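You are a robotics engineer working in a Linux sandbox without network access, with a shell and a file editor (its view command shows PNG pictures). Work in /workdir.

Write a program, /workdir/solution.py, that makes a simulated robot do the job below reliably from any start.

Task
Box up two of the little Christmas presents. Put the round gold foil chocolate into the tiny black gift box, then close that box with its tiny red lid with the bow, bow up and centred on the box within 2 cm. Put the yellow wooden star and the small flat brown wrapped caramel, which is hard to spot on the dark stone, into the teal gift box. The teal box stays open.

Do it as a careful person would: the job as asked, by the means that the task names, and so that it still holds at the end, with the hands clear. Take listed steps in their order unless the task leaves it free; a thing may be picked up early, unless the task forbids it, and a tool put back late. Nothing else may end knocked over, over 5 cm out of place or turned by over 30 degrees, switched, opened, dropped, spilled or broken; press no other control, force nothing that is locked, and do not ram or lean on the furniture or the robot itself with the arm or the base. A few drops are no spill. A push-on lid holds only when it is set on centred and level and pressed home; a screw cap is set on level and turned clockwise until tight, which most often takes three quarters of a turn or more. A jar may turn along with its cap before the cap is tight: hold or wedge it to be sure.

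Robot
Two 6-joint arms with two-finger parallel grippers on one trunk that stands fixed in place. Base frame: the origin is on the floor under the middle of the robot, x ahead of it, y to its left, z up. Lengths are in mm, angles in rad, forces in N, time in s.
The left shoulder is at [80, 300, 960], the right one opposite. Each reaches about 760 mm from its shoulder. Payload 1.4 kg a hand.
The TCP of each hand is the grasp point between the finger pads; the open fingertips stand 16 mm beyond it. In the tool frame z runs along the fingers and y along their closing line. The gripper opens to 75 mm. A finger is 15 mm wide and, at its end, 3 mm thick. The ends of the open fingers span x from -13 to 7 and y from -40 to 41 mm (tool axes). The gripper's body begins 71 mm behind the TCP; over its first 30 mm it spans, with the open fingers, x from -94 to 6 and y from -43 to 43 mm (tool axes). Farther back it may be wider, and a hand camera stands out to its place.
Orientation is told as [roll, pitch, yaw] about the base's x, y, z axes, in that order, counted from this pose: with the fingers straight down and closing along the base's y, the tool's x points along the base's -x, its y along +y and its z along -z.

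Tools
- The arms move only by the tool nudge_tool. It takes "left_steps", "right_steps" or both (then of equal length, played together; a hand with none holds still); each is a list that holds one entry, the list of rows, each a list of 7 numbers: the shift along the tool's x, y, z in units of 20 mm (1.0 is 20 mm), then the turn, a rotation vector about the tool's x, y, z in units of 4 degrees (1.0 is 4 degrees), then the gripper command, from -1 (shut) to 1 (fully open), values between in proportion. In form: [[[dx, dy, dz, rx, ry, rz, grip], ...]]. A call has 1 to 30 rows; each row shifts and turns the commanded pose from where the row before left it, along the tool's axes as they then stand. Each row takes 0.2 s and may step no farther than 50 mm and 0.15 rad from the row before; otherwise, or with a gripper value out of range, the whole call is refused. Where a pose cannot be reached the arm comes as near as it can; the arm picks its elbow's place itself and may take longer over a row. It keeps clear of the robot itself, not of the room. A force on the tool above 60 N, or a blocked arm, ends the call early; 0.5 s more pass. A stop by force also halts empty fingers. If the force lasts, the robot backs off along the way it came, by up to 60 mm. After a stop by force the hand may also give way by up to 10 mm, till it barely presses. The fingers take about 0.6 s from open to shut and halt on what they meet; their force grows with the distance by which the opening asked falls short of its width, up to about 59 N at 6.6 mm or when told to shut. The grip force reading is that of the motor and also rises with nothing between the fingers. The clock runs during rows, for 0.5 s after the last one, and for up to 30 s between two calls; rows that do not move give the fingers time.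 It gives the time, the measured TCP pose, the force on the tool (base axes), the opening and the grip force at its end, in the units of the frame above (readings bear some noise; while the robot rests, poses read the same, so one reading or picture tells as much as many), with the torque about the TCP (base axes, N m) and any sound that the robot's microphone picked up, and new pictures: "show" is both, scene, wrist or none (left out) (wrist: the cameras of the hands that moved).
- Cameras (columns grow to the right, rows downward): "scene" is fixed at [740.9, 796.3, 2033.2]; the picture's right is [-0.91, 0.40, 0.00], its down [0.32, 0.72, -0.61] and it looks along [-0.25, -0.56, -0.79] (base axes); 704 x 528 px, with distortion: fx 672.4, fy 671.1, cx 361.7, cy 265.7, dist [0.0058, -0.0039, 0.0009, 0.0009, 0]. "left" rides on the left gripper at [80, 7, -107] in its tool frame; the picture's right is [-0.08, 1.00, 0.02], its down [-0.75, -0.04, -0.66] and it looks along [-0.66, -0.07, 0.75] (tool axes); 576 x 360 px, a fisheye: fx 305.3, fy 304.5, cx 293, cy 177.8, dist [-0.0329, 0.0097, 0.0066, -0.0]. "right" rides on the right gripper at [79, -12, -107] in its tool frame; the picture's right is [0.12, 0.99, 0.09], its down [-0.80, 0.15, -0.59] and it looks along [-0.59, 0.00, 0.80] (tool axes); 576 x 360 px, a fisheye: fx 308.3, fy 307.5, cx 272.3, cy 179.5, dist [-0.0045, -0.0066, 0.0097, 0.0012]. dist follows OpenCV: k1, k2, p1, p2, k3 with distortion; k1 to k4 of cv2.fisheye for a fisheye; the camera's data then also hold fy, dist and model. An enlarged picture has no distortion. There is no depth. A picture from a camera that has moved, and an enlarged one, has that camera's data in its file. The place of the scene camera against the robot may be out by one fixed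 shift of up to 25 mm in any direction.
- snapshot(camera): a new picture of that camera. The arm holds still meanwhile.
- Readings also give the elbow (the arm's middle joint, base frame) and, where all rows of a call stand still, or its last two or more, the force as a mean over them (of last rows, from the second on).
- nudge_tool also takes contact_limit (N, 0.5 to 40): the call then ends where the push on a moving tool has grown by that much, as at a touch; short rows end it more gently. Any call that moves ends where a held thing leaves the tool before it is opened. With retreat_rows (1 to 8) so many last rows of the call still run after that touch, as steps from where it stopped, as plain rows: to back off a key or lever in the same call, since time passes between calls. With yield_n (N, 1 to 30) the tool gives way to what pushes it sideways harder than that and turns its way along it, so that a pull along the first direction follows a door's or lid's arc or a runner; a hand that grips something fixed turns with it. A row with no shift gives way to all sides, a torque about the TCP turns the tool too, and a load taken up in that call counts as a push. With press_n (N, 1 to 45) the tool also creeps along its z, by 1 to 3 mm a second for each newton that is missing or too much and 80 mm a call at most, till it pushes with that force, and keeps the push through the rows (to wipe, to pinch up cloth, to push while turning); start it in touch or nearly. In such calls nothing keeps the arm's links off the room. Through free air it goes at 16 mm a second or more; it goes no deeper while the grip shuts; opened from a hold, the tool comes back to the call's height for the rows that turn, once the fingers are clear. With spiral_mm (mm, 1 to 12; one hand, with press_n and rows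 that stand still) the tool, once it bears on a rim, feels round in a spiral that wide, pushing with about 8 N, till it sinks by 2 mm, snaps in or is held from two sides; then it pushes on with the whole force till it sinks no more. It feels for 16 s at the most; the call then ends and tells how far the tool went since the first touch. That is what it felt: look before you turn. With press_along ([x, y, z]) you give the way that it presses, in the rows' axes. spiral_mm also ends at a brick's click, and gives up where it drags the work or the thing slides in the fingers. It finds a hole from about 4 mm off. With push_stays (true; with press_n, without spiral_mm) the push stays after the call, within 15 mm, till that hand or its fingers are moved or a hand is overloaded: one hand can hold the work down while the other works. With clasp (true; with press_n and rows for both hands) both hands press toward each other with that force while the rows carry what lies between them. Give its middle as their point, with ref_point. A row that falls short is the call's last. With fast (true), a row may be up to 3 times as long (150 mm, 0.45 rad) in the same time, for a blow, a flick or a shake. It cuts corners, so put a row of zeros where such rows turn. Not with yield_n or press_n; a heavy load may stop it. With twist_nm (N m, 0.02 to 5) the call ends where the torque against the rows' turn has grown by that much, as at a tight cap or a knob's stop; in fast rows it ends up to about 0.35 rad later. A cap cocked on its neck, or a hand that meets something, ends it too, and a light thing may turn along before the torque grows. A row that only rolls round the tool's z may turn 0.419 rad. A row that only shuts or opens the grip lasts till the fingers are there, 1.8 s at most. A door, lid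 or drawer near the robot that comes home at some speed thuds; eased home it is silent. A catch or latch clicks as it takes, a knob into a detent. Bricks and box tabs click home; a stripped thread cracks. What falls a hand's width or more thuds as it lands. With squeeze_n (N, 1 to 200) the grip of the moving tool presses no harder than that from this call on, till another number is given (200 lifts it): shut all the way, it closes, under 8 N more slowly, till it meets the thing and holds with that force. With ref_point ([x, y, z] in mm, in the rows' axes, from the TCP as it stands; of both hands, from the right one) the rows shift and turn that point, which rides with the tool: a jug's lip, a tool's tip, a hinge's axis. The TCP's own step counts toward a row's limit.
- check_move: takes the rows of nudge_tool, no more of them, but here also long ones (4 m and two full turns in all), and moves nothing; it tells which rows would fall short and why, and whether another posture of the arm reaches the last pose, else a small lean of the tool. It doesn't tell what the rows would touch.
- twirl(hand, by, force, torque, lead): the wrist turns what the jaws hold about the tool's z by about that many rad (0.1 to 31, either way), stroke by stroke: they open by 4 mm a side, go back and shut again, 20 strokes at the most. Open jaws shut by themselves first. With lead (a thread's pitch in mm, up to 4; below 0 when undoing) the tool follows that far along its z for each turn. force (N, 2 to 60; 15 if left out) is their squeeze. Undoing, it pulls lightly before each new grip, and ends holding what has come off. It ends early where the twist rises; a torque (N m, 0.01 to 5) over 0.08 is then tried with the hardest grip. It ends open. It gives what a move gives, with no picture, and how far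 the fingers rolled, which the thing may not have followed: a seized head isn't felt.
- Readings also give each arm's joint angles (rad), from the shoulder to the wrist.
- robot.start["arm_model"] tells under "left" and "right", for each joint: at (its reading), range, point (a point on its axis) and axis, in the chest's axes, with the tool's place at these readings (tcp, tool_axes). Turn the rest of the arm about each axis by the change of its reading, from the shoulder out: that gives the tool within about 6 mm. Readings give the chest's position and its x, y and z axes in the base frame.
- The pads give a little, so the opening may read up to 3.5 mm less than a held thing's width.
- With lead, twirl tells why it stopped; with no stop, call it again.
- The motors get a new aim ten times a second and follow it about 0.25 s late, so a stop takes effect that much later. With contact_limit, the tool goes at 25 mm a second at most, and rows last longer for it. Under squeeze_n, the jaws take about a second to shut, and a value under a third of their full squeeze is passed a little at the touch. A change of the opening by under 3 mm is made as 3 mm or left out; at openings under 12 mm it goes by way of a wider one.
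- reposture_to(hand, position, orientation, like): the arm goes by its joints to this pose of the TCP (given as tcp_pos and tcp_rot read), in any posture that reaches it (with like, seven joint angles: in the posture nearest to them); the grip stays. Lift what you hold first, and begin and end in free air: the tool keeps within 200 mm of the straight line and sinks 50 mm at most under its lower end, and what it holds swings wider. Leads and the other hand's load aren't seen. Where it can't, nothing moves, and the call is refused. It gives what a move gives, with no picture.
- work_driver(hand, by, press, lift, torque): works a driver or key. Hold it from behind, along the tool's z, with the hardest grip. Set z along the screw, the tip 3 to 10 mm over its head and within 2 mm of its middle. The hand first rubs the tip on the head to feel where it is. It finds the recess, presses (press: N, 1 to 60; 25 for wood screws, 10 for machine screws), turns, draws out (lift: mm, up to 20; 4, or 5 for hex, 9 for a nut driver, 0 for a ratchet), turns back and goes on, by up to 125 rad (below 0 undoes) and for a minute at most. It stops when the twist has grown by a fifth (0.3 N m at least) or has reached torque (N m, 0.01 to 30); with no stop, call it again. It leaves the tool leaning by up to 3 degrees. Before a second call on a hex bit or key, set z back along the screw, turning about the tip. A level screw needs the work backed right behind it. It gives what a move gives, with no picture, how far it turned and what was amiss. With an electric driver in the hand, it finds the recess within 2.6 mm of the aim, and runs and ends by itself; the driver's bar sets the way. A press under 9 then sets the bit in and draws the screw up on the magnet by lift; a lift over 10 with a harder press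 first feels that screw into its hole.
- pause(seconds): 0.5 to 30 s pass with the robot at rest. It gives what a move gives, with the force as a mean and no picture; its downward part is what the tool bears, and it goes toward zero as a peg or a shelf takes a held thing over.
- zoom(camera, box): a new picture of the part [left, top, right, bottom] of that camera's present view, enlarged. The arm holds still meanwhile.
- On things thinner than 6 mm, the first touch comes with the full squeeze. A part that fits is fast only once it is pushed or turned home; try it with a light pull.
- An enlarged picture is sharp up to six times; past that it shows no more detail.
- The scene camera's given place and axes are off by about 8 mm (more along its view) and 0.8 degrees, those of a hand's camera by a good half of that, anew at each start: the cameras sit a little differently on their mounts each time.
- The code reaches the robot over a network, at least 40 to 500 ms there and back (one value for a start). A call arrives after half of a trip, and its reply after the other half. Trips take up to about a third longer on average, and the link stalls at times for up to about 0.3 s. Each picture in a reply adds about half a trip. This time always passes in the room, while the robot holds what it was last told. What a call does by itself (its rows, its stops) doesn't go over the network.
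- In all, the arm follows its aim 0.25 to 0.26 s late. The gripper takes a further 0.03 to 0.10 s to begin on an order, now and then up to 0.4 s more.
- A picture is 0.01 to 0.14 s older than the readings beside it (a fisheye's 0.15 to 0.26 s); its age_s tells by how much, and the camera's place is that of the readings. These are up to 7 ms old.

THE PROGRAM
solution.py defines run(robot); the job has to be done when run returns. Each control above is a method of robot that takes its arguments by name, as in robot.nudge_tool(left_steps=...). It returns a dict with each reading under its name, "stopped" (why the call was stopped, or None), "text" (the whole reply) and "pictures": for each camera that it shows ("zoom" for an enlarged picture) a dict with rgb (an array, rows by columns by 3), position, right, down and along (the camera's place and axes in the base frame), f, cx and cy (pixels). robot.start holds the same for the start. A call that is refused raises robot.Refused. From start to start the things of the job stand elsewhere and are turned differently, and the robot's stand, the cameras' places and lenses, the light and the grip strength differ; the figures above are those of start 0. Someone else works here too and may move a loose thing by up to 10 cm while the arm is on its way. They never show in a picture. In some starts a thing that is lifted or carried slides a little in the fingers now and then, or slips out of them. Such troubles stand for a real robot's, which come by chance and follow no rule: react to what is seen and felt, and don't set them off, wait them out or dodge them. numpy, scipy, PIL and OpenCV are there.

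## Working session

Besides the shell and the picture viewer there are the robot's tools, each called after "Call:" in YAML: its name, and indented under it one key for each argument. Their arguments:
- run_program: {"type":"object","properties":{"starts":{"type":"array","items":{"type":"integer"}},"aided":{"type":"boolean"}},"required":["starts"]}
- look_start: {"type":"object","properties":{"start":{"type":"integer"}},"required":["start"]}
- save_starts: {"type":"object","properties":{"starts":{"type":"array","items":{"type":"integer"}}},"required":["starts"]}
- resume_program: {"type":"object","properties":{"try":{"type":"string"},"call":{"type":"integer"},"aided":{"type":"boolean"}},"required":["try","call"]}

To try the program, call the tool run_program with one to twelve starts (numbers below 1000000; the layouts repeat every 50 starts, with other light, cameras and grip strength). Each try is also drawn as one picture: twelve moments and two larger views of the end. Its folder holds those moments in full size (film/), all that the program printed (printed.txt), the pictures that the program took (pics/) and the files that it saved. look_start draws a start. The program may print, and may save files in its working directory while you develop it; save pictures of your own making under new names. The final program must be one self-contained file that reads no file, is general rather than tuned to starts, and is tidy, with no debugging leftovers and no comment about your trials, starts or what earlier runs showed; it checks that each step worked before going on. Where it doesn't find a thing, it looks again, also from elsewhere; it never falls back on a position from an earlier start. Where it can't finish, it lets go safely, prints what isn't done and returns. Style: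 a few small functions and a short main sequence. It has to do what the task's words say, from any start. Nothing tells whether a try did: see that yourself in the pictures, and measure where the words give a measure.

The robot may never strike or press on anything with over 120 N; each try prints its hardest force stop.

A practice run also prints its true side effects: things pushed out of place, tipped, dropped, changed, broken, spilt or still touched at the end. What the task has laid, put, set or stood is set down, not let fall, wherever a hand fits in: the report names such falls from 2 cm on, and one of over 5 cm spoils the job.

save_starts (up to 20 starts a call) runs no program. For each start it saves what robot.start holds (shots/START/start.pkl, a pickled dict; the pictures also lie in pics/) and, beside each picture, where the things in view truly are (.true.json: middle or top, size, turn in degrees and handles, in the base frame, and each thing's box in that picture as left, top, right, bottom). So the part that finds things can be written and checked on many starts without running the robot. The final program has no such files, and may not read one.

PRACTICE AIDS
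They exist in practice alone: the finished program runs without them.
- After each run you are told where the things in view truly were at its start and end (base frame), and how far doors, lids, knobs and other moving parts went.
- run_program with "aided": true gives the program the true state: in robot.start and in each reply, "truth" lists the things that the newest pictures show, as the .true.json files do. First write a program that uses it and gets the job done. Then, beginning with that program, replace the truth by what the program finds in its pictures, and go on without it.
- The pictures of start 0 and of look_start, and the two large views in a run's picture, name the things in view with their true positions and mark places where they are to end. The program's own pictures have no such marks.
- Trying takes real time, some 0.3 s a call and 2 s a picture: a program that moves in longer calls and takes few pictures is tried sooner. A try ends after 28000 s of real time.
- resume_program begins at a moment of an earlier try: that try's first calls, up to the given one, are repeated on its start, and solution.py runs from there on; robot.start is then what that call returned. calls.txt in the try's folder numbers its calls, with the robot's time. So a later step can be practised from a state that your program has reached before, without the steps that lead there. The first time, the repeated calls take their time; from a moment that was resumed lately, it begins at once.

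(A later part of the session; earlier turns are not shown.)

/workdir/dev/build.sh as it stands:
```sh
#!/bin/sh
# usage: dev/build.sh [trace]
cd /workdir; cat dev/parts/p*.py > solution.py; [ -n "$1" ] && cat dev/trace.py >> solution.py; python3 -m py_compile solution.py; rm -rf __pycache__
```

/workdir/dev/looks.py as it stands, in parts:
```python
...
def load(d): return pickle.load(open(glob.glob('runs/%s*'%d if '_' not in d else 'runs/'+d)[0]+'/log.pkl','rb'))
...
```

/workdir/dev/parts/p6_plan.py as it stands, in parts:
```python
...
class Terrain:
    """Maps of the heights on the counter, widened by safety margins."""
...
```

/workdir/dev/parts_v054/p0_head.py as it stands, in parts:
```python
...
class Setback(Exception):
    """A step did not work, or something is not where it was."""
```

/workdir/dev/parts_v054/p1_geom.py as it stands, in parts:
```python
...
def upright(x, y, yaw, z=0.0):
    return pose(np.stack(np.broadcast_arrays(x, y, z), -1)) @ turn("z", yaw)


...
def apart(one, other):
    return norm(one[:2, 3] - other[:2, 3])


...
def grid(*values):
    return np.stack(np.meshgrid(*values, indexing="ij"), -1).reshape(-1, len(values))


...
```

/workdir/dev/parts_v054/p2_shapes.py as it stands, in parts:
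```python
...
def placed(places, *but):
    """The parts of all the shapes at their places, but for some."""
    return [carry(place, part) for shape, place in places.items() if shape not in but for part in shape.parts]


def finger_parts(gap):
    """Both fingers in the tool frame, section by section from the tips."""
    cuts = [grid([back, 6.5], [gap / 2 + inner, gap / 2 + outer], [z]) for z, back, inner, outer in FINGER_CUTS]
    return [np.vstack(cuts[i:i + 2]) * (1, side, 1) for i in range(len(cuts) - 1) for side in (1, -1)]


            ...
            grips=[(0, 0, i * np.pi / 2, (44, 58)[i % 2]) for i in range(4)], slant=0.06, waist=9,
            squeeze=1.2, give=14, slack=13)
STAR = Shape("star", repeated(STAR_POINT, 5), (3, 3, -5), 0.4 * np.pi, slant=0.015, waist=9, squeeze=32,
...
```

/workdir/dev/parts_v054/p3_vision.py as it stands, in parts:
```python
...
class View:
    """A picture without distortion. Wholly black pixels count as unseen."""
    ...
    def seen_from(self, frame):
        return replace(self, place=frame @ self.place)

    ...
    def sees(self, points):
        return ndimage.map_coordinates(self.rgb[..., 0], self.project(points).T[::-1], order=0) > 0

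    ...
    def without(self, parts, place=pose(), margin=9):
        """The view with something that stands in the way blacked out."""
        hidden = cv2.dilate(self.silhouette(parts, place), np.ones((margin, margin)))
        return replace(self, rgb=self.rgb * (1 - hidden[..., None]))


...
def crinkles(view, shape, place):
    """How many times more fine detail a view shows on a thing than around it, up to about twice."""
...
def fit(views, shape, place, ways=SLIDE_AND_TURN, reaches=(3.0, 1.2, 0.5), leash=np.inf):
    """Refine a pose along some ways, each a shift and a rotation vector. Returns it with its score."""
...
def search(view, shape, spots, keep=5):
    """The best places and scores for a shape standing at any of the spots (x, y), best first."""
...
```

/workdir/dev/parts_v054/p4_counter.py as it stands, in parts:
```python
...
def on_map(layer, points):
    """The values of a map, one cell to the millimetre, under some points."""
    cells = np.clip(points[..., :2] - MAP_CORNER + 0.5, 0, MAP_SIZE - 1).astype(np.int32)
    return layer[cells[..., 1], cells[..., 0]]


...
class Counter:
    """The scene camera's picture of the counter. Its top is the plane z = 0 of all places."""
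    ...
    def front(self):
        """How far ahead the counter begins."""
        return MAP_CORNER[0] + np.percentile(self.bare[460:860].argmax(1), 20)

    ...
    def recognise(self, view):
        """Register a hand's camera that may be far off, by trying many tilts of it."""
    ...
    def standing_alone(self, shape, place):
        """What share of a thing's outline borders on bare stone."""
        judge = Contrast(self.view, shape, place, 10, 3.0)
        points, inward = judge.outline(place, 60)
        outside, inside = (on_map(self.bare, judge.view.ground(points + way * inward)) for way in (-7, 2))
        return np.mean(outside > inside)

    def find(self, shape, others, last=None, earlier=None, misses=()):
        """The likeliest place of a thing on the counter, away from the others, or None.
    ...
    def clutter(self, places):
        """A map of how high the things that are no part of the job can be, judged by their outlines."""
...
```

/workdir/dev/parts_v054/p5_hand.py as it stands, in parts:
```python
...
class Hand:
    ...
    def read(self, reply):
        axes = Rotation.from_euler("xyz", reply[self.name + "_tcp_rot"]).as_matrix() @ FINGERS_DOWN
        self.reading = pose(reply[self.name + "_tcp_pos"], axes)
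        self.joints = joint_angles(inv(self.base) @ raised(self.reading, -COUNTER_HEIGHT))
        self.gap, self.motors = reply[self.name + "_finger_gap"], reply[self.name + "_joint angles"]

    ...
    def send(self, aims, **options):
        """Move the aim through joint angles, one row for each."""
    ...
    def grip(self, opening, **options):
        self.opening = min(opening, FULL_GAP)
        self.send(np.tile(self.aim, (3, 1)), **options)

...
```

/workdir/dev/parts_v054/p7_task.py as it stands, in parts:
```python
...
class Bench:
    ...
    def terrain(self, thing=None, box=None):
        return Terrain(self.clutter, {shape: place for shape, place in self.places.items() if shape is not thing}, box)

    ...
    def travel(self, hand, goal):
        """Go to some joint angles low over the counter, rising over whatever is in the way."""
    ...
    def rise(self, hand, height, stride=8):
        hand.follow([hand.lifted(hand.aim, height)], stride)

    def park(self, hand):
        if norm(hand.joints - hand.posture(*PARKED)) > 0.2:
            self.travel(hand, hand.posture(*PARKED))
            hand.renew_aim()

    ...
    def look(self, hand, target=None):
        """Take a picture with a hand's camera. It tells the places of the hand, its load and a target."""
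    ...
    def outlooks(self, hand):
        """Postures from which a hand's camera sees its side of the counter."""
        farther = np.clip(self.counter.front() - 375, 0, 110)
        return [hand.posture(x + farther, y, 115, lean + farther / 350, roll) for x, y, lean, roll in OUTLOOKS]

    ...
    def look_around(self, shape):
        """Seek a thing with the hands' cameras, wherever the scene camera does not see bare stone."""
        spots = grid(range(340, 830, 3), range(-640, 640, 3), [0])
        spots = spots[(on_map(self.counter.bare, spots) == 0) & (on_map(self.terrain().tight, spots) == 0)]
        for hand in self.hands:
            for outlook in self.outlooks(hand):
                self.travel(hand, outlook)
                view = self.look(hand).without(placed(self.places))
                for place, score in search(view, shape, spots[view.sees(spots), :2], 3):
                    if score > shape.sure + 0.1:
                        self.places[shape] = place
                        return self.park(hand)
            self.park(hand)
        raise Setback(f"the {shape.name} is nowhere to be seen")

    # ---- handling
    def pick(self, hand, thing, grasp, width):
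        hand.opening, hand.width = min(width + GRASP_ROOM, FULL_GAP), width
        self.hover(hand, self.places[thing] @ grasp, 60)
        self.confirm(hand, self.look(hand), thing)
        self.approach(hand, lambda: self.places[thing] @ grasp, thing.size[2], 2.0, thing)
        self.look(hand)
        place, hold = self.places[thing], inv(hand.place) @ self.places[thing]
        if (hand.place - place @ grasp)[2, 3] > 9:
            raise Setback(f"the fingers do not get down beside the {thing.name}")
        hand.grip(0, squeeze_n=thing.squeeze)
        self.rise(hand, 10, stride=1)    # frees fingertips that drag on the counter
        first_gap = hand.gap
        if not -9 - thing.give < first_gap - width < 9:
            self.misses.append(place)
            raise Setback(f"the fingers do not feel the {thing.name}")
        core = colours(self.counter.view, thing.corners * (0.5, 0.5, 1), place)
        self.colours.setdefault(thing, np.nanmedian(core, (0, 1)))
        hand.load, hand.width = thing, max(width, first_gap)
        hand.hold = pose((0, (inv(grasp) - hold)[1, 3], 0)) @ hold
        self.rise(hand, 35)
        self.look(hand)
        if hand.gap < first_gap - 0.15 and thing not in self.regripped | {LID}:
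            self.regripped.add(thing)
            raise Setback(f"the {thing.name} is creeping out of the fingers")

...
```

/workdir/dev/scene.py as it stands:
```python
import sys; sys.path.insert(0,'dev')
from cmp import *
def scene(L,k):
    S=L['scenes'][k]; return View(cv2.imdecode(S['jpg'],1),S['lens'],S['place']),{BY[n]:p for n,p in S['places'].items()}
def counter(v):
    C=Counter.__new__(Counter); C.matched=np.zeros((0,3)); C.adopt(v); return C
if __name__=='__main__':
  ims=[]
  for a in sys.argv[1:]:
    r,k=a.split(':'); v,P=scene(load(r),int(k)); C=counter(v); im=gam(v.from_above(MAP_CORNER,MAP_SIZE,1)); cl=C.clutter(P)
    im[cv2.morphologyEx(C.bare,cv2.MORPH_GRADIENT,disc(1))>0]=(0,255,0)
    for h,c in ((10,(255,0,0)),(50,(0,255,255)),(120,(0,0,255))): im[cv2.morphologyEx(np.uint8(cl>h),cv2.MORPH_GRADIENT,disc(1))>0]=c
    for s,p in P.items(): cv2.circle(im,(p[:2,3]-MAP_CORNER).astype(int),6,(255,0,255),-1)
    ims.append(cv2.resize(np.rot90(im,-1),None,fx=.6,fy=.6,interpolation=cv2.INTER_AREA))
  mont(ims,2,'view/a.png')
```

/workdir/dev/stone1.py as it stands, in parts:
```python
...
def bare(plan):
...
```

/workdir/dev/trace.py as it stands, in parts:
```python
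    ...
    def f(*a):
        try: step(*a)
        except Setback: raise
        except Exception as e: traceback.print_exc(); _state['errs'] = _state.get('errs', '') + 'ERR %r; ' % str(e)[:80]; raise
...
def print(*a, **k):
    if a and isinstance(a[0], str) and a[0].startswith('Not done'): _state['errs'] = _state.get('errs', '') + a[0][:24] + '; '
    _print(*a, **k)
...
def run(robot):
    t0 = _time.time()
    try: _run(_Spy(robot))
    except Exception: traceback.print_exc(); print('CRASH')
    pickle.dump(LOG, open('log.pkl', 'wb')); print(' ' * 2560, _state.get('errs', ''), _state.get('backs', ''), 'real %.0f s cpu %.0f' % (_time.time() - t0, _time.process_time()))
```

```bash
cd /workdir && cat /tmp/exp3.py; grep -h -A3 "touch_down" runs/0{46,51,54}*/printed.txt >/dev/null; for d in runs/046_* runs/051_* runs/054_*; do awk -v d=${d#runs/} '/pick \. .* lid/{f=1;w=$NF} f&&/grip 0.0/{printf "%s w%s gap %s F %s; ", substr(d,1,3) "_" substr(d,10),w,$5,$7; f=0}' $d/printed.txt; done
```

```text
def run(robot):
    def g(o,n=3,**k):
        r=robot.nudge_tool(right_steps=[[[0]*6+[2*o/75-1]]*n],**k)
        out.append('%.1f/%.1f%s'%(r['right_finger_gap'],r['right_grip_force'],'!' if r['stopped'] else '')); return r['right_finger_gap']
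    for sq,hold in PLAN:
        out=[]; g(OPEN); out=[]; x=g(0,squeeze_n=sq)
        if hold=='late': x=g(0,11)
        for i in range(3): g(x if hold else 0,11)
        print(sq,hold,*out)
046_101 w44 gap 37.8 F 10.0; 046_101 w58 gap 51.5 F 8.6; 046_109 w58 gap 51.1 F 4.3; 046_111 w58 gap 50.0 F 5.4; 046_113 w44 gap 35.8 F 3.1; 046_118 w44 gap 37.4 F 3.5; 046_118 w58 gap 51.5 F 4.0; 046_121 w44 gap 37.1 F 14.0; 046_121 w58 gap 48.6 F 8.0; 046_124 w58 gap 51.7 F 1.3; 046_125 w44 gap 55.9 F 0.8; 046_126 w44 gap 39.2 F 1.6; 046_126 w58 gap 51.4 F 1.0; 046_130 w44 gap 36.7 F 8.4; 051_114 w58 gap 47.9 F 4.6; 051_114 w58 gap 52.2 F 7.9; 051_114 w44 gap 34.6 F 8.5; 051_127 w58 gap 51.8 F 1.9; 051_129 w58 gap 48.6 F 6.5; 051_132 w44 gap 41.4 F 2.3; 051_134 w58 gap 51.5 F 0.8; 051_137 w58 gap 49.5 F 7.9; 051_138 w58 gap 52.4 F 7.9; 051_158 w58 gap 50.9 F 9.7; 051_158 w44 gap 37.6 F 2.0; 051_164 w58 gap 47.5 F 1.4; 051_172 w58 gap 48.3 F 1.4; 051_180 w44 gap 36.6 F 12.1; 051_85 w44 gap 35.0 F 2.5; 054_150 w58 gap 51.4 F 7.4; 054_150 w44 gap 37.6 F 1.2; 054_151 w44 gap 37.8 F 1.7; 054_151 w58 gap 53.5 F 1.2; 054_152 w58 gap 55.0 F 1.4; 054_153 w44 gap 38.1 F 7.5; 054_155 w44 gap 41.2 F 1.1; 054_155 w44 gap 39.5 F 1.5; 054_156 w44 gap 37.4 F 1.7; 054_159 w58 gap 53.4 F 1.8; 054_162 w58 gap 51.4 F 7.2; 054_164 w58 gap 51.4 F 0.4; 054_164 w44 gap 37.8 F 0.6; 054_165 w58 gap 55.6 F 1.7; 054_165 w58 gap 54.0 F 3.0; 054_165 w58 gap 55.4 F 1.6; 054_168 w44 gap 38.5 F 1.6; 054_168 w58 gap 51.1 F 1.2; 054_169 w58 gap 48.3 F 0.5; 054_169 w44 gap 37.4 F 0.4; 
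```

Call:
resume_program:
  try: "054_start153"
  call: 160

```text
start 153: the program ran to its end; ended at 266 s after 0 calls; force stops 0; side effects: ring box lid is still touched; picture: runs/056_start153/film.png
truly, at the start (base frame, mm): foil chocolate middle [530.0, -177.0, 919.0], turned -47.0 degrees; small gift box middle [498.0, -419.0, 924.0], turned 139.0 degrees; lid with a bow middle [442.0, -177.0, 920.0], turned 48.0 degrees; wooden star middle [445.0, 259.0, 919.0], turned 51.0 degrees; gift box middle [487.0, 126.0, 942.0], turned 76.0 degrees; wrapped caramel middle [516.0, -48.0, 920.0], turned 66.0 degrees; front packing tape middle [619.0, -409.0, 996.0], turned -95.0 degrees; marker pen middle [695.0, -217.0, 919.0], turned -105.0 degrees; top kitchen chest drawer middle [657.0, -114.0, 779.0], slid to 0.0 (shut 0.0, open 585.0); mug middle [681.0, 182.0, 960.0], turned -154.0 degrees; marker cap middle [744.0, -232.0, 919.0], turned -105.0 degrees
truly, at the end (base frame, mm): small gift box middle [439.0, -459.0, 924.0], turned 140.0 degrees; lid with a bow middle [443.0, -176.0, 953.0], turned 49.0 degrees; wooden star middle [445.0, 259.0, 919.0], turned 51.0 degrees; gift box middle [487.0, 126.0, 942.0], turned 76.0 degrees; wrapped caramel middle [516.0, -48.0, 920.0], turned 66.0 degrees; marker pen middle [695.0, -217.0, 919.0], turned -105.0 degrees; top kitchen chest drawer middle [657.0, -114.0, 779.0], slid to 0.0 (shut 0.0, open 585.0); marker cap middle [744.0, -232.0, 919.0], turned -105.0 degrees; teaspoon middle [792.0, -11.0, 916.0], turned -166.0 degrees; brown parcel end middle [771.0, -395.0, 996.0], turned -95.0 degrees; second kitchen chest drawer middle [657.0, -114.0, 635.0], slid to 0.0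 (shut 0.0, open 585.0); top packing tape middle [769.0, -422.0, 1081.0], turned -95.0 degrees; fruit coaster middle [815.0, 23.0, 913.0], turned -156.0 degrees; mug middle [681.0, 182.0, 960.0], turned -154.0 degrees
truly, parts that move: top kitchen chest drawer slides from 0 (shut) to 585 (open) mm: 0 at the start, 0 to 0 on the way, 0 at the end; second kitchen chest drawer slides from 0 (shut) to 585 (open) mm: 0 at the start, 0 to 0 on the way, 0 at the end
{'left_finger_gap': 75.1, 'left_grip_force': 0.0, 'right_finger_gap': 35.9, 'right_grip_force': 0.7}
```

Call:
resume_program:
  try: "054_start153"
  call: 168

```text
start 153: the program ran to its end; ended at 277 s after 0 calls; force stops 0; side effects: none; picture: runs/057_start153/film.png
truly, at the start (base frame, mm): foil chocolate middle [530.0, -177.0, 919.0], turned -47.0 degrees; small gift box middle [498.0, -419.0, 924.0], turned 139.0 degrees; lid with a bow middle [442.0, -177.0, 920.0], turned 48.0 degrees; wooden star middle [445.0, 259.0, 919.0], turned 51.0 degrees; gift box middle [487.0, 126.0, 942.0], turned 76.0 degrees; wrapped caramel middle [516.0, -48.0, 920.0], turned 66.0 degrees; front packing tape middle [619.0, -409.0, 996.0], turned -95.0 degrees; marker pen middle [695.0, -217.0, 919.0], turned -105.0 degrees; top kitchen chest drawer middle [657.0, -114.0, 779.0], slid to 0.0 (shut 0.0, open 585.0); mug middle [681.0, 182.0, 960.0], turned -154.0 degrees; marker cap middle [744.0, -232.0, 919.0], turned -105.0 degrees
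truly, at the end (base frame, mm): foil chocolate middle [439.0, -459.0, 923.0], turned 32.0 degrees; small gift box middle [439.0, -459.0, 924.0], turned 140.0 degrees; lid with a bow middle [461.0, -287.0, 920.0], turned 11.0 degrees; wooden star middle [445.0, 259.0, 919.0], turned 51.0 degrees; gift box middle [487.0, 126.0, 942.0], turned 76.0 degrees; wrapped caramel middle [516.0, -48.0, 920.0], turned 66.0 degrees; front packing tape middle [619.0, -409.0, 996.0], turned -95.0 degrees; marker pen middle [695.0, -217.0, 919.0], turned -105.0 degrees; marker cap middle [744.0, -232.0, 919.0], turned -105.0 degrees; bottom packing tape middle [769.0, -422.0, 911.0], turned -95.0 degrees; brown parcel end middle [771.0, -395.0, 996.0], turned -95.0 degrees; top kitchen chest drawer middle [657.0, -114.0, 779.0], slid to 0.0 (shut 0.0, open 585.0); top packing tape middle [769.0, -422.0, 1081.0], turned -95.0 degrees; box lid middle [475.0, -707.0, 932.0], turned -67.0 degrees; second kitchen chest drawer middle [657.0, -114.0, 635.0], slid to 0.0 (shut 0.0, open 585.0); teaspoon middle [792.0, -11.0, 916.0], turned -166.0 degrees
truly, parts that move: top kitchen chest drawer slides from 0 (shut) to 585 (open) mm: 0 at the start, 0 to 0 on the way, 0 at the end; second kitchen chest drawer slides from 0 (shut) to 585 (open) mm: 0 at the start, 0 to 0 on the way, 0 at the end
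{'left_finger_gap': 75.1, 'left_grip_force': 0.0, 'right_finger_gap': 0.0, 'right_grip_force': 10.1}
```

```bash
cd /workdir; cat > dev/lids.py <<'E'
import sys,glob,pickle
for a in sys.argv[1:]:
  for p in sorted(glob.glob(f'runs/{a}_*/log.pkl')):
    L=pickle.load(open(p,'rb')); s=''; prev=None
    for l in L['looks']:
        if l['load']=='lid': s+=(' |' if l['tag']=='pick' else '')+' %.1f'%l['gap']
    print(p[5:8],p[14:-8],s)
E
python dev/lids.py 046 051 054 036; grep -n "closing\|give" dev/parts_v036/* | head; grep -A14 "pick . .* lid" runs/054_start165/printed.txt | grep -c . 
```

```text
046 101  36.3 36.0 36.3 36.0 48.0 48.0 48.0 48.0 48.0 48.0
046 109  51.8 51.8 51.8 51.8 51.8
046 111  49.1 49.1 49.1 49.1 49.1
046 113  35.8 35.8 35.8 35.8
046 118  37.4 37.4 37.4 37.4 49.6 49.6 49.6 49.6
046 121  33.6 33.6 33.6 33.6 47.4 47.4 47.4 47.4
046 124  51.7 51.7 51.7 51.7
046 125  39.1 39.1 39.1 39.1
046 126  39.2 39.2 39.2 39.2 51.4 51.4 51.4 51.4 51.4 51.4 51.4 51.4 51.4 51.4
046 130  35.6 35.6 35.6 35.6 35.6 35.6 35.6
051 114  46.1 46.1 46.1 46.1 29.2 29.2 29.2 29.2 29.2 29.2 29.2
051 127  51.8 51.8 51.8 51.8
051 129  47.4 47.4 47.4 47.4 47.4
051 132  37.4 37.4 37.4 37.4 37.4 37.4
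051 134  51.5 47.2 47.2 47.2
051 137  47.9 47.9 47.9 47.9 47.9
051 138  46.0 46.0 46.0 46.0
051 158  49.4 49.4 49.4 49.4 37.6 37.6 37.6 37.6
051 164 
051 172  48.3 48.3 48.3 48.3 48.3 48.3 48.3 48.3
051 180  33.0 33.1 33.1 33.1
051 85  35.0 33.0 33.0 33.0
054 150  48.8 48.8 48.8 48.8 37.6 37.6 37.6 37.6 37.6
054 151  37.8 37.8 37.8 37.8 53.5 53.5 53.5 53.5
054 153  35.9 30.5 30.5 30.5 30.5
054 155  41.2 41.2 41.2 41.2 41.2 39.5 39.5 39.5 39.5
054 156  37.4 37.4 37.4 37.4 37.4 37.4 37.4
054 159  53.4 53.4 53.4 53.4 53.4
054 162  46.2 46.2 46.2 46.2 46.2 46.2
054 164  47.7 47.7 47.7 47.7 33.6 33.6 33.6 33.6 33.6
054 165  55.6 0.0 54.0 0.0 55.4 55.4 55.4 55.4
054 168  38.9 38.9 38.9 38.9 51.1 51.1 51.1 51.1
054 169  48.5 48.5 48.5 48.5 33.2 33.2 33.2 33.2 33.2
036 101  38.8 38.8 38.8 38.8 53.3 53.3 53.3 53.3 53.3
036 105  52.5 52.8 52.5 52.8 39.0 39.0 39.0 39.0
036 114  52.6 52.6 52.6 52.6 39.2 39.2 39.2 39.2
036 115  53.4 53.4 53.4 53.4
036 118  53.4 53.4 53.4 53.4 52.8 52.8 52.8 52.8 52.8 52.8
036 119  53.5 53.5 53.5 53.5 39.1 39.1 39.1 39.1
036 120  40.0 39.8 39.8 39.8
036 121  39.0 39.0 39.0 39.0 52.8 52.8 52.8 52.8
036 123  53.0 53.0 53.0 53.0 38.6 38.6 38.6 38.6
036 131  51.6 51.6 51.6 51.6 53.0 53.0 53.0 53.0 53.0 52.8 52.8 52.8 52.8 52.8 52.8 52.8 52.8 52.8 52.8
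036 133  52.7 52.7 52.7 52.7 38.9 38.9 38.9 38.9 38.9 38.9 38.9
036 136  52.4 52.4 52.4 52.4
dev/parts_v036/p1_geom.py:39:    """Points given in a pose's frame, or in each of many, as seen from outside."""
dev/parts_v036/p2_shapes.py:15:    slant: float = 0.0     # how far the closing line may comfortably slope
dev/parts_v036/p2_shapes.py:18:    closing: tuple = ()    # for a soft thing, the steps by which the fingers close, counted from its width
dev/parts_v036/p2_shapes.py:110:            squeeze=5, closing=(5, 1.5, -1.7, -5), slack=20)
dev/parts_v036/p7_task.py:53:        """Line up by camera `gate` mm over the tool pose that goal() gives, then come down on it."""
dev/parts_v036/p7_task.py:240:        for step in thing.closing or [-width]:
47
```

```bash
cd /workdir; cat > solution.py <<'E'
def run(robot):
    def g(o,n=3,**k):
        r=robot.nudge_tool(right_steps=[[[0]*6+[2*o/75-1]]*n],**k)
        out.append('%.1f/%.1f@%.1f%s'%(r['right_finger_gap'],r['right_grip_force'],r['time_s']-T[0],'!' if r['stopped'] else '')); T[0]=r['time_s']; return r['right_finger_gap']
    T=[0]
    for sq,op in [(1.5,59),(1.5,59),(1.5,55),(1.5,55),(1.5,51),(1.5,51),(1.2,59),(1.2,55),(1.2,51),(2,59),(2,55),(2,51)]:
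        out=[]; g(op); g(op,8); out=[]; x=g(0,1,squeeze_n=sq)
        g(x,1); g(x,10)
        print(sq,op,*out)
E
```

```text
(no output)
```

Call:
resume_program:
  try: "054_start153"
  call: 156

```text
start 153: the program ran to its end; ended at 375 s after 60 calls; force stops 0; side effects: ring box lid is still touched; picture: runs/058_start153/film.png
truly, at the start (base frame, mm): foil chocolate middle [530.0, -177.0, 919.0], turned -47.0 degrees; small gift box middle [498.0, -419.0, 924.0], turned 139.0 degrees; lid with a bow middle [442.0, -177.0, 920.0], turned 48.0 degrees; wooden star middle [445.0, 259.0, 919.0], turned 51.0 degrees; gift box middle [487.0, 126.0, 942.0], turned 76.0 degrees; wrapped caramel middle [516.0, -48.0, 920.0], turned 66.0 degrees; front packing tape middle [619.0, -409.0, 996.0], turned -95.0 degrees; marker pen middle [695.0, -217.0, 919.0], turned -105.0 degrees; top kitchen chest drawer middle [657.0, -114.0, 779.0], slid to 0.0 (shut 0.0, open 585.0); mug middle [681.0, 182.0, 960.0], turned -154.0 degrees; marker cap middle [744.0, -232.0, 919.0], turned -105.0 degrees
truly, at the end (base frame, mm): foil chocolate middle [439.0, -459.0, 923.0], turned 32.0 degrees; small gift box middle [439.0, -459.0, 924.0], turned 140.0 degrees; lid with a bow middle [441.0, -177.0, 920.0], turned 50.0 degrees; wooden star middle [445.0, 259.0, 919.0], turned 51.0 degrees; gift box middle [487.0, 126.0, 942.0], turned 76.0 degrees; wrapped caramel middle [516.0, -48.0, 920.0], turned 66.0 degrees; marker pen middle [695.0, -217.0, 919.0], turned -105.0 degrees; top kitchen chest drawer middle [657.0, -114.0, 779.0], slid to 0.0 (shut 0.0, open 585.0); front packing tape middle [619.0, -409.0, 996.0], turned -95.0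 degrees; marker cap middle [744.0, -232.0, 919.0], turned -105.0 degrees; teaspoon middle [792.0, -11.0, 916.0], turned -166.0 degrees; second kitchen chest drawer middle [657.0, -114.0, 635.0], slid to 0.0 (shut 0.0, open 585.0); brown parcel end middle [771.0, -395.0, 996.0], turned -95.0 degrees; fruit coaster middle [815.0, 23.0, 913.0], turned -156.0 degrees; top packing tape middle [769.0, -422.0, 1081.0], turned -95.0 degrees; mug middle [681.0, 182.0, 960.0], turned -154.0 degrees
truly, parts that move: top kitchen chest drawer slides from 0 (shut) to 585 (open) mm: 0 at the start, 0 to 0 on the way, 0 at the end; second kitchen chest drawer slides from 0 (shut) to 585 (open) mm: 0 at the start, 0 to 0 on the way, 0 at the end
1.5 59 39.7/1.1@2.0 39.7/0.3@1.4 39.7/0.7@2.8
1.5 59 35.4/1.8@2.6 35.4/1.3@1.0 35.4/1.2@2.8
1.5 55 38.6/0.4@2.2 38.9/0.1@1.5 38.9/0.2@2.7
1.5 55 39.4/2.7@1.8 39.2/0.2@1.4 39.2/0.9@2.8
1.5 51 38.3/0.7@1.5 38.3/0.8@1.5 38.3/1.0@2.7
1.5 51 38.6/1.1@1.5 38.3/0.1@1.5 38.3/0.5@2.7
1.2 59 38.3/3.5@2.0 37.5/0.6@1.0 37.5/0.7@2.7
1.2 55 38.1/1.5@1.8 41.9/0.2@1.5 38.1/0.3@0.9!
1.2 51 38.3/0.9@1.5 38.1/1.2@1.5 38.1/0.9@2.8
2 59 37.5/1.2@2.1 37.5/0.6@1.5 37.5/0.7@2.8
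2 55 38.9/2.1@1.8 38.6/0.8@1.4 38.6/0.7@2.8
2 51 37.8/1.7@1.5 37.8/1.0@1.5 37.8/1.1@2.8
```

```bash
cd /workdir && python - <<'E'
import sys; sys.path.insert(0,'dev'); from ed import ed
ed('p2','squeeze=1.2, give=14','squeeze=1.5, give=14')
ed('p5','self.send(np.tile(self.aim, (3, 1)), **options)','self.send(self.aim[None], **options)')
ed('p7','''        self.rise(hand, 10, stride=1)    # frees fingertips that drag on the counter
        first_gap = hand.gap
''','''        if not thing.give or hand.gap > width - 4:
            self.rise(hand, 10, stride=1)    # frees fingertips that drag on the counter
        first_gap = hand.gap
        if thing.give:
            hand.grip(first_gap)    # or the fingers would go on working their way into a soft thing
''','''        """Seek a thing with the hands' cameras, wherever the scene camera does not see bare stone."""
        spots = grid(range(340, 830, 3), range(-640, 640, 3), [0])
        spots = spots[(on_map(self.counter.bare, spots) == 0) & (on_map(self.terrain().tight, spots) == 0)]
        for hand in self.hands:
            for outlook in self.outlooks(hand):
                self.travel(hand, outlook)
                view = self.look(hand).without(placed(self.places))
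                for place, score in search(view, shape, spots[view.sees(spots), :2], 3):
                    if score > shape.sure + 0.1:
                        self.places[shape] = place
                        return self.park(hand)
            self.park(hand)
        raise Setback(f"the {shape.name} is nowhere to be seen")
''','''        """Seek a thing with all the cameras, wherever the scene camera does not see bare stone."""
        views = [self.counter.view]
        for hand in self.hands:
            for outlook in self.outlooks(hand):
                self.travel(hand, outlook)
                views.append(self.look(hand))
            self.park(hand)
        spots = grid(np.arange(self.counter.front() - 20, 830, 3), range(-640, 640, 3), [0])
        spots = spots[(on_map(self.counter.bare, spots) == 0) & (on_map(self.terrain().tight, spots) == 0)]
        place = best_sighting([view.without(placed(self.places)) for view in views], shape, spots, self.misses)
        if place is None:
            raise Setback(f"the {shape.name} is nowhere to be seen")
        self.places[shape] = place
        self.clutter = self.counter.clutter(self.places)
''')
s=open('dev/parts/p3_vision.py').read().rstrip('\n')+'''


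def best_sighting(views, shape, spots, misses):
    """The place that one view shows clearly and another bears out best, or None. Each miss counts against a place."""
    def merit(found):
        index, place, score = found
        others = [fit([view], shape, place, reaches=(3.0, 1.2), leash=15)[1]
                  for view in views[:index] + views[index + 1:] if view.sees(place[None, :3, 3])[0]]
        return score + 0.5 * max(others, default=0) - 0.1 * sum(apart(place, miss) < 25 for miss in misses)
    seen = [(index, place, score) for index, view in enumerate(views)
            for place, score in search(view, shape, spots[view.sees(spots), :2]) if score > shape.sure + 0.05]
    return max(seen, key=merit)[1] if seen else None


'''
open('dev/parts/p3_vision.py','w').write(s)
E
dev/build.sh t
cat > dev/around.py <<'E'
import sys,glob,builtins,time; sys.path.insert(0,'dev')
from scene import *
from multiprocessing import Pool
G=Counter.find.__globals__
rec={}
def mx(*a,**k):
    if 'key' in k: rec['l']=sorted([(k['key'](f),f) for f in a[0]],key=lambda x:-x[0]); return rec['l'][0][1]
    return builtins.max(*a,**k)
G['max']=mx
def one(r):
    L=load(r); v,P=scene(L,0); C=counter(v)
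    for k in range(len(L['scenes'])):
        for s,p in L['scenes'][k]['places'].items(): P.setdefault(BY[s],p)
    P.setdefault(STAR,upright(421.6,255.2,0))
    views=[v]
    for l in L['looks'][10:16]:
        g=View(cv2.imdecode(l['jpg'],1),l['lens'],l['eye']).without(finger_parts(l['gap']))
        fix=C.recognise(g.seen_from(l['place']))
        if fix: views.append(fix[0])
    o=r+' %d'%len(views)
    for shape in (TEAL_BOX, STAR, LID, BLACK_BOX, CHOCOLATE, CARAMEL):
        t=P[shape]; Q={s:p for s,p in P.items() if s is not shape}; rec['l']=[]
        spots = grid(np.arange(C.front() - 20, 830, 3), range(-640, 640, 3), [0])
        spots = spots[(on_map(C.bare, spots) == 0) & (on_map(Terrain(np.zeros(C.bare.shape,np.float32),Q).tight, spots) == 0)]
        p=best_sighting([w.without(placed(Q)) for w in views],shape,spots,[])
        good=[m for m,f in rec['l'] if apart(f[1],t)<12]; bad=[m for m,f in rec['l'] if apart(f[1],t)>=25]
        o+=' | %s %.2f/%.2f'%(shape.name[:4],builtins.max(good,default=0),builtins.max(bad,default=0))
    return o
if __name__=='__main__':
    for s in Pool(2).imap(one,[p[5:-8] for a in sys.argv[1:] for p in sorted(glob.glob(f'runs/{a}*/log.pkl'))]): print(s,flush=True)
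E
time timeout 560 python dev/around.py 054_ 2>&1 | tail -20
```

```text
054_start150 7 | teal 1.19/0.49 | star 1.22/0.00 | lid 0.90/0.00 | blac 1.10/0.00 | choc 1.21/0.80 | cara 1.01/0.83
054_start151 7 | teal 1.08/0.00 | star 1.17/0.00 | lid 1.08/0.00 | blac 1.22/0.00 | choc 1.11/0.00 | cara 0.93/0.71
054_start153 6 | teal 1.06/0.45 | star 1.17/0.00 | lid 0.93/0.00 | blac 1.16/0.00 | choc 1.17/1.00 | cara 0.96/1.09
054_start155 7 | teal 1.13/0.00 | star 1.16/0.00 | lid 0.83/0.00 | blac 1.18/0.00 | choc 1.15/0.64 | cara 0.74/0.81
054_start156 7 | teal 1.11/0.00 | star 1.26/0.00 | lid 1.07/0.00 | blac 1.14/0.60 | choc 1.16/0.79 | cara 0.97/1.07
054_start159 6 | teal 1.00/0.00 | star 1.20/0.00 | lid 0.87/0.00 | blac 0.74/0.00 | choc 1.14/0.00 | cara 0.73/0.66
054_start162 7 | teal 0.97/0.00 | star 0.80/0.00 | lid 1.00/0.00 | blac 0.77/0.00 | choc 1.22/0.74 | cara 0.78/0.95
054_start164 7 | teal 1.11/0.00 | star 1.25/0.00 | lid 0.98/0.00 | blac 1.18/0.69 | choc 1.16/0.79 | cara 0.97/0.79
054_start165 7 | teal 1.15/0.54 | star 1.24/0.00 | lid 0.96/0.00 | blac 1.13/0.57 | choc 1.22/0.67 | cara 0.81/0.88
054_start168 7 | teal 1.17/0.73 | star 1.28/0.00 | lid 0.84/0.00 | blac 1.11/0.74 | choc 1.19/0.78 | cara 0.99/0.82
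054_start169 7 | teal 1.09/0.00 | star 1.24/0.00 | lid 0.98/0.00 | blac 1.17/0.00 | choc 1.16/0.84 | cara 0.98/0.81
real	2m48.978s
user	5m9.849s
sys	0m2.861s
```

```bash
cd /workdir && cat > dev/around2.py <<'E'
import sys,glob,builtins,time,pickle; sys.path.insert(0,'dev')
from scene import *
from multiprocessing import Pool
def one(r):
    L=load(r); v,P=scene(L,0); C=counter(v)
    for k in range(len(L['scenes'])):
        for s,p in L['scenes'][k]['places'].items(): P.setdefault(BY[s],p)
    P.setdefault(STAR,upright(421.6,255.2,0))
    views=[v]
    for l in L['looks'][10:16]:
        g=View(cv2.imdecode(l['jpg'],1),l['lens'],l['eye']).without(finger_parts(l['gap']))
        fix=C.recognise(g.seen_from(l['place']))
        if fix: views.append(fix[0])
    shape=CARAMEL; t=P[shape]; Q={s:p for s,p in P.items() if s is not shape}
    spots = grid(np.arange(C.front() - 20, 830, 3), range(-640, 640, 3), [0])
    spots = spots[(on_map(C.bare, spots) == 0) & (on_map(Terrain(np.zeros(C.bare.shape,np.float32),Q).tight, spots) == 0)]
    views=[w.without(placed(Q)) for w in views]; out=[]; cl=C.clutter(Q)
    for i,w in enumerate(views):
        for p,s in search(w,shape,spots[w.sees(spots),:2]):
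            if s<0.4: continue
            ot=[fit([u],shape,p,reaches=(3.0,1.2),leash=15)[1] if u.sees(p[None,:3,3])[0] else np.nan for u in views]
            out.append(dict(i=i,p=p,s=s,ot=ot,d=apart(p,t),cr=crinkles(w,shape,p),alone=C.standing_alone(shape,p),cl=float(on_map(cl,p[:3,3]))))
    return r,out
if __name__=='__main__':
    R=Pool(2).map(one,[p[5:-8] for a in sys.argv[1:] for p in sorted(glob.glob(f'runs/{a}*/log.pkl'))]); pickle.dump(R,open('/tmp/ar.pkl','wb'))
    np.set_printoptions(precision=2,suppress=True,linewidth=200)
    for r,out in R[:7]:
        print(r)
        for c in sorted(out,key=lambda c:-c['s'])[:5]: print('  ','OK ' if c['d']<15 else 'bad',c['i'],c['p'][:2,3].round(),'%.2f'%c['s'],np.array(c['ot']),'cr %.1f al %.1f cl %.0f'%(c['cr'],c['alone'],c['cl']))
E
timeout 560 python dev/around2.py 054_ 051_ 2>&1 | tail -50
```

```text
054_start150
   bad 4 [ 709. -248.] 0.77 [-0.06   nan   nan  0.07  0.75  0.11   nan] cr 1.4 al 0.0 cl 190
   bad 4 [ 685. -257.] 0.73 [ 0.14   nan   nan -0.03  0.74  0.11   nan] cr 1.5 al 0.0 cl 190
   OK  6 [441. 120.] 0.69 [0.64  nan 0.54  nan  nan  nan 0.69] cr 2.2 al 1.0 cl 18
   bad 0 [ 705. -398.] 0.63 [ 0.63   nan   nan  0.14 -0.13   nan   nan] cr 2.2 al 0.0 cl 190
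   bad 3 [ 671. -595.] 0.61 [ nan  nan  nan 0.61  nan  nan  nan] cr 1.6 al 0.0 cl 0
054_start151
   OK  0 [517. 168.] 0.67 [0.65  nan  nan  nan  nan  nan 0.53] cr 2.2 al 1.0 cl 18
   bad 0 [828. 604.] 0.60 [0.64 0.02  nan  nan  nan  nan  nan] cr 2.2 al 0.0 cl 190
   bad 0 [ 809. -274.] 0.55 [0.56  nan 0.31 0.21  nan 0.23  nan] cr 1.1 al 0.1 cl 190
   bad 5 [ 835. -339.] 0.54 [0.05  nan  nan 0.05 0.22 0.56  nan] cr 1.9 al 0.0 cl 190
   bad 2 [823. -73.] 0.47 [0.26  nan 0.47 0.21 0.31 0.07  nan] cr 1.7 al 0.0 cl 0
054_start153
   bad 1 [760.   8.] 0.82 [ 0.18  0.81  0.54   nan -0.13  0.5 ] cr 1.2 al 0.2 cl 50
   bad 1 [758.   8.] 0.82 [0.23 0.83 0.54  nan 0.29 0.15] cr 1.2 al 0.2 cl 50
   bad 3 [ 657. -432.] 0.77 [0.05  nan 0.11 0.78  nan  nan] cr 1.4 al 0.0 cl 190
   bad 2 [765.  26.] 0.72 [0.12 0.58 0.72  nan  nan 0.55] cr 1.3 al 0.1 cl 70
   bad 4 [772.  -1.] 0.72 [0.42 0.6  0.61  nan 0.72 0.67] cr 1.5 al 0.3 cl 60
054_start155
   bad 3 [ 821. -558.] 0.68 [ nan  nan  nan 0.69  nan  nan  nan] cr 2.2 al 0.0 cl 0
   bad 3 [ 823. -562.] 0.67 [nan nan nan 0.7 nan nan nan] cr 2.2 al 0.0 cl 0
   bad 0 [ 819. -311.] 0.66 [0.66  nan 0.29 0.02 0.31 0.05  nan] cr 1.4 al 0.0 cl 190
   bad 4 [ 824. -356.] 0.66 [ 0.06   nan   nan -0.02  0.66  0.19   nan] cr 1.2 al 0.0 cl 190
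   bad 4 [ 823. -356.] 0.66 [ 0.07   nan   nan -0.02  0.66  0.19   nan] cr 1.3 al 0.0 cl 190
054_start156
   bad 4 [ 646. -390.] 0.80 [0.03  nan  nan 0.04 0.82 0.2   nan] cr 1.3 al 0.0 cl 190
   bad 6 [778.  49.] 0.77 [ nan 0.15 0.36  nan  nan  nan 0.8 ] cr 0.8 al 0.0 cl 0
   bad 6 [773.  50.] 0.75 [ nan 0.19 0.38  nan  nan  nan 0.82] cr 0.8 al 0.0 cl 0
   bad 2 [790.  72.] 0.74 [ nan 0.66 0.76  nan  nan  nan  nan] cr 0.9 al 0.0 cl 0
   bad 4 [ 670. -393.] 0.74 [0.03  nan  nan 0.03 0.73 0.27  nan] cr 1.3 al 0.0 cl 190
054_start159
   bad 3 [ 807. -598.] 0.59 [nan nan nan 0.6 nan nan] cr 2.1 al 0.0 cl 0
   bad 3 [ 807. -598.] 0.58 [nan nan nan 0.6 nan nan] cr 2.2 al 0.0 cl 0
   bad 4 [ 824. -313.] 0.58 [0.16  nan 0.14 0.09 0.61  nan] cr 1.0 al 0.0 cl 190
   bad 5 [775. 319.] 0.49 [0.08 0.08  nan  nan  nan 0.49] cr 1.9 al 0.1 cl 150
   OK  0 [520.  89.] 0.49 [0.55  nan  nan  nan  nan 0.49] cr 2.2 al 0.8 cl 18
054_start162
   bad 2 [826. 108.] 0.66 [ nan 0.59 0.68  nan  nan  nan  nan] cr 1.2 al 0.0 cl 0
   bad 2 [822. 102.] 0.64 [ nan 0.58 0.66  nan  nan  nan  nan] cr 1.1 al 0.0 cl 0
   bad 2 [815.  95.] 0.59 [ nan 0.27 0.58  nan  nan  nan  nan] cr 1.1 al 0.0 cl 0
   bad 1 [492. 474.] 0.58 [nan 0.6 nan nan nan nan nan] cr 0.6 al 0.0 cl 0
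   OK  0 [436. 121.] 0.56 [0.56  nan 0.44  nan  nan  nan 0.35] cr 2.2 al 0.9 cl 18
```

```bash
cd /workdir && python - <<'E'
import pickle,numpy as np
R=pickle.load(open('/tmp/ar.pkl','rb'))
for scene_ok in (1,0):
  for wc in (0,.15,.3):
    for lim in (0,1):
      for wcl in (0,.3):
        n=0
        for r,out in R:
            def m(c):
                ot=[x for j,x in enumerate(c['ot']) if j!=c['i'] and np.isfinite(x) and (scene_ok or j or c['d']>15)]
                return c['s']+.5*max(ot,default=0)+wc*c['cr']-wcl*(c['cl']>100)
            o=[c for c in out if (scene_ok or c['i'] or c['d']>15) and (not lim or (np.hypot(c['p'][0,3]-60,abs(c['p'][1,3])-300)<720))]
            n+=bool(o) and max(o,key=m)['d']<15
        print(scene_ok,wc,lim,wcl,n,len(R))
E
```

```text
1 0 0 0 16 23
1 0 0 0.3 19 23
1 0 1 0 22 23
1 0 1 0.3 23 23
1 0.15 0 0 21 23
1 0.15 0 0.3 22 23
1 0.15 1 0 23 23
1 0.15 1 0.3 23 23
1 0.3 0 0 23 23
1 0.3 0 0.3 23 23
1 0.3 1 0 23 23
1 0.3 1 0.3 23 23
0 0 0 0 6 23
0 0 0 0.3 11 23
0 0 1 0 11 23
0 0 1 0.3 13 23
0 0.15 0 0 13 23
0 0.15 0 0.3 13 23
0 0.15 1 0 13 23
0 0.15 1 0.3 14 23
0 0.3 0 0 13 23
0 0.3 0 0.3 13 23
0 0.3 1 0 13 23
0 0.3 1 0.3 15 23
```

```bash
cd /workdir && python - <<'E'
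import sys; sys.path.insert(0,'dev'); from ed import ed
ed('p3','''        return score + 0.5 * max(others, default=0) - 0.1 * sum(apart(place, miss) < 25 for miss in misses)
''','''        return (score + 0.5 * max(others, default=0) + 0.3 * shape.glossy * crinkles(views[index], shape, place)
                - 0.1 * sum(apart(place, miss) < 25 for miss in misses))
''')
ed('p7','front() - 20, 830, 3)','front() - 20, 780, 3)')
s=open('dev/trace.py').read()
s=s.replace("'real %.0f s cpu %.0f' % (_time.time() - t0, _time.process_time()))","'real %.0f s cpu %.0f mb %d' % (_time.time() - t0, _time.process_time(), __import__('resource').getrusage(0).ru_maxrss >> 10))")
open('dev/trace.py','w').write(s)
E
dev/build.sh t; python -c "import solution"
```

```text
(no output)
```

Call:
run_program:
  starts: [152,153,165,101,154,157,160,161,163,166,167,170]

```text
start 152: the program ran to its end; ended at 468 s after 339 calls; force stops 0; side effects: none; picture: runs/059_start152/film.png
truly, at the start (base frame, mm): foil chocolate middle [488.0, -154.0, 925.0], turned 132.0 degrees; small gift box middle [495.0, -269.0, 930.0], turned 74.0 degrees; lid with a bow middle [582.0, -159.0, 926.0], turned -53.0 degrees; wooden star middle [677.0, 332.0, 924.0], turned -57.0 degrees; gift box middle [556.0, 210.0, 947.0], turned -34.0 degrees; wrapped caramel middle [587.0, -28.0, 926.0], turned 101.0 degrees; front packing tape middle [709.0, -320.0, 1001.0], turned -93.0 degrees; mug middle [798.0, 255.0, 965.0], turned -140.0 degrees; box lid middle [580.0, -636.0, 937.0], turned -88.0 degrees; teaspoon middle [823.0, 127.0, 920.0], turned -147.0 degrees
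truly, at the end (base frame, mm): foil chocolate middle [496.0, -270.0, 929.0], turned 107.0 degrees; small gift box middle [495.0, -269.0, 930.0], turned 74.0 degrees; lid with a bow middle [494.0, -269.0, 950.0], turned -106.0 degrees; gift box middle [582.0, 126.0, 947.0], turned -34.0 degrees; wrapped caramel middle [581.0, 131.0, 946.0], turned -104.0 degrees; box lid middle [580.0, -636.0, 937.0], turned -88.0 degrees
truly, parts that move: top kitchen chest drawer slides from 0 (shut) to 585 (open) mm: 0 at the start, 0 to 0 on the way, 0 at the end; second kitchen chest drawer slides from 0 (shut) to 585 (open) mm: 0 at the start, 0 to 0 on the way, 0 at the end
                                                                                                                                                                                                                                                                                                                                                                                                                                                                                                                                                                                                                                                                                                                                                                                                                                                                                                                                                                                                                                                                                                                                                                                                                                                                                                                                                                                                                                                                                                                                                                                                                                                                                                                                                                                      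                                                                                                                                                                                                                                                                                                                                                                                                                                                                                                                                                                                                                                                                                                                                            #245 the caramel has left the fingers;  real 777 s cpu 140 mb 279

start 153: the program ran to its end; ended at 477 s after 270 calls; force stops 0; side effects: none; picture: runs/059_start153/film.png
truly, at the start (base frame, mm): foil chocolate middle [530.0, -177.0, 919.0], turned -47.0 degrees; small gift box middle [498.0, -419.0, 924.0], turned 139.0 degrees; lid with a bow middle [442.0, -177.0, 920.0], turned 48.0 degrees; wooden star middle [445.0, 259.0, 919.0], turned 51.0 degrees; gift box middle [487.0, 126.0, 942.0], turned 76.0 degrees; wrapped caramel middle [516.0, -48.0, 920.0], turned 66.0 degrees; front packing tape middle [619.0, -409.0, 996.0], turned -95.0 degrees; marker pen middle [695.0, -217.0, 919.0], turned -105.0 degrees; top kitchen chest drawer middle [657.0, -114.0, 779.0], slid to 0.0 (shut 0.0, open 585.0); mug middle [681.0, 182.0, 960.0], turned -154.0 degrees; marker cap middle [744.0, -232.0, 919.0], turned -105.0 degrees
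truly, at the end (base frame, mm): foil chocolate middle [499.0, -416.0, 923.0], turned -53.0 degrees; small gift box middle [499.0, -417.0, 924.0], turned 139.0 degrees; lid with a bow middle [498.0, -417.0, 945.0], turned -41.0 degrees; wooden star middle [485.0, 127.0, 923.0], turned 43.0 degrees; gift box middle [487.0, 125.0, 942.0], turned 77.0 degrees; wrapped caramel middle [486.0, 128.0, 940.0], turned 52.0 degrees; box lid middle [475.0, -707.0, 932.0], turned -67.0 degrees; front packing tape middle [619.0, -409.0, 996.0], turned -95.0 degrees
truly, parts that move: top kitchen chest drawer slides from 0 (shut) to 585 (open) mm: 0 at the start, 0 to 0 on the way, 0 at the end; second kitchen chest drawer slides from 0 (shut) to 585 (open) mm: 0 at the start, 0 to 0 on the way, 0 at the end
                                                                                                                                                                                                                                                                                                                                                                                                                                                                                                                                                                                                                                                                                                                                                                                                                                                                                                                                                                                                                                                                                                                                                                                                                                                                                                                                                                                                                                                                                                                                                                                                                                                  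                                                                                                                                                                                                                                                                                                                                                                                                                                                                                                                                                                                                                                                                                                                                                                                                                                                                                   #174 the star has left the fingers;  real 735 s cpu 135 mb 274

start 165: the program ran to its end; ended at 292 s after 231 calls; force stops 0; side effects: none; picture: runs/059_start165/film.png
truly, at the start (base frame, mm): foil chocolate middle [425.0, 28.0, 926.0], turned -58.0 degrees; small gift box middle [618.0, -302.0, 931.0], turned -118.0 degrees; lid with a bow middle [586.0, -82.0, 927.0], turned 143.0 degrees; wooden star middle [519.0, 422.0, 925.0], turned -72.0 degrees; gift box middle [602.0, 165.0, 948.0], turned 0.0 degrees; wrapped caramel middle [477.0, 96.0, 927.0], turned -138.0 degrees; front packing tape middle [690.0, -227.0, 1002.0], turned -83.0 degrees; box lid middle [629.0, -556.0, 938.0], turned -111.0 degrees
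truly, at the end (base frame, mm): foil chocolate middle [619.0, -303.0, 930.0], turned -90.0 degrees; small gift box middle [618.0, -302.0, 931.0], turned -119.0 degrees; lid with a bow middle [620.0, -303.0, 952.0], turned 61.0 degrees; wooden star middle [605.0, 163.0, 929.0], turned -136.0 degrees; gift box middle [602.0, 165.0, 948.0], turned 0.0 degrees; wrapped caramel middle [601.0, 169.0, 947.0], turned -119.0 degrees
truly, parts that move: top kitchen chest drawer slides from 0 (shut) to 585 (open) mm: 0 at the start, 0 to 0 on the way, 0 at the end; second kitchen chest drawer slides from 0 (shut) to 585 (open) mm: 0 at the start, 0 to 0 on the way, 0 at the end; filter tap handle turns from 0 (shut) to 90 (open) degrees: -0 at the start, -0 to -0 on the way, -0 at the end
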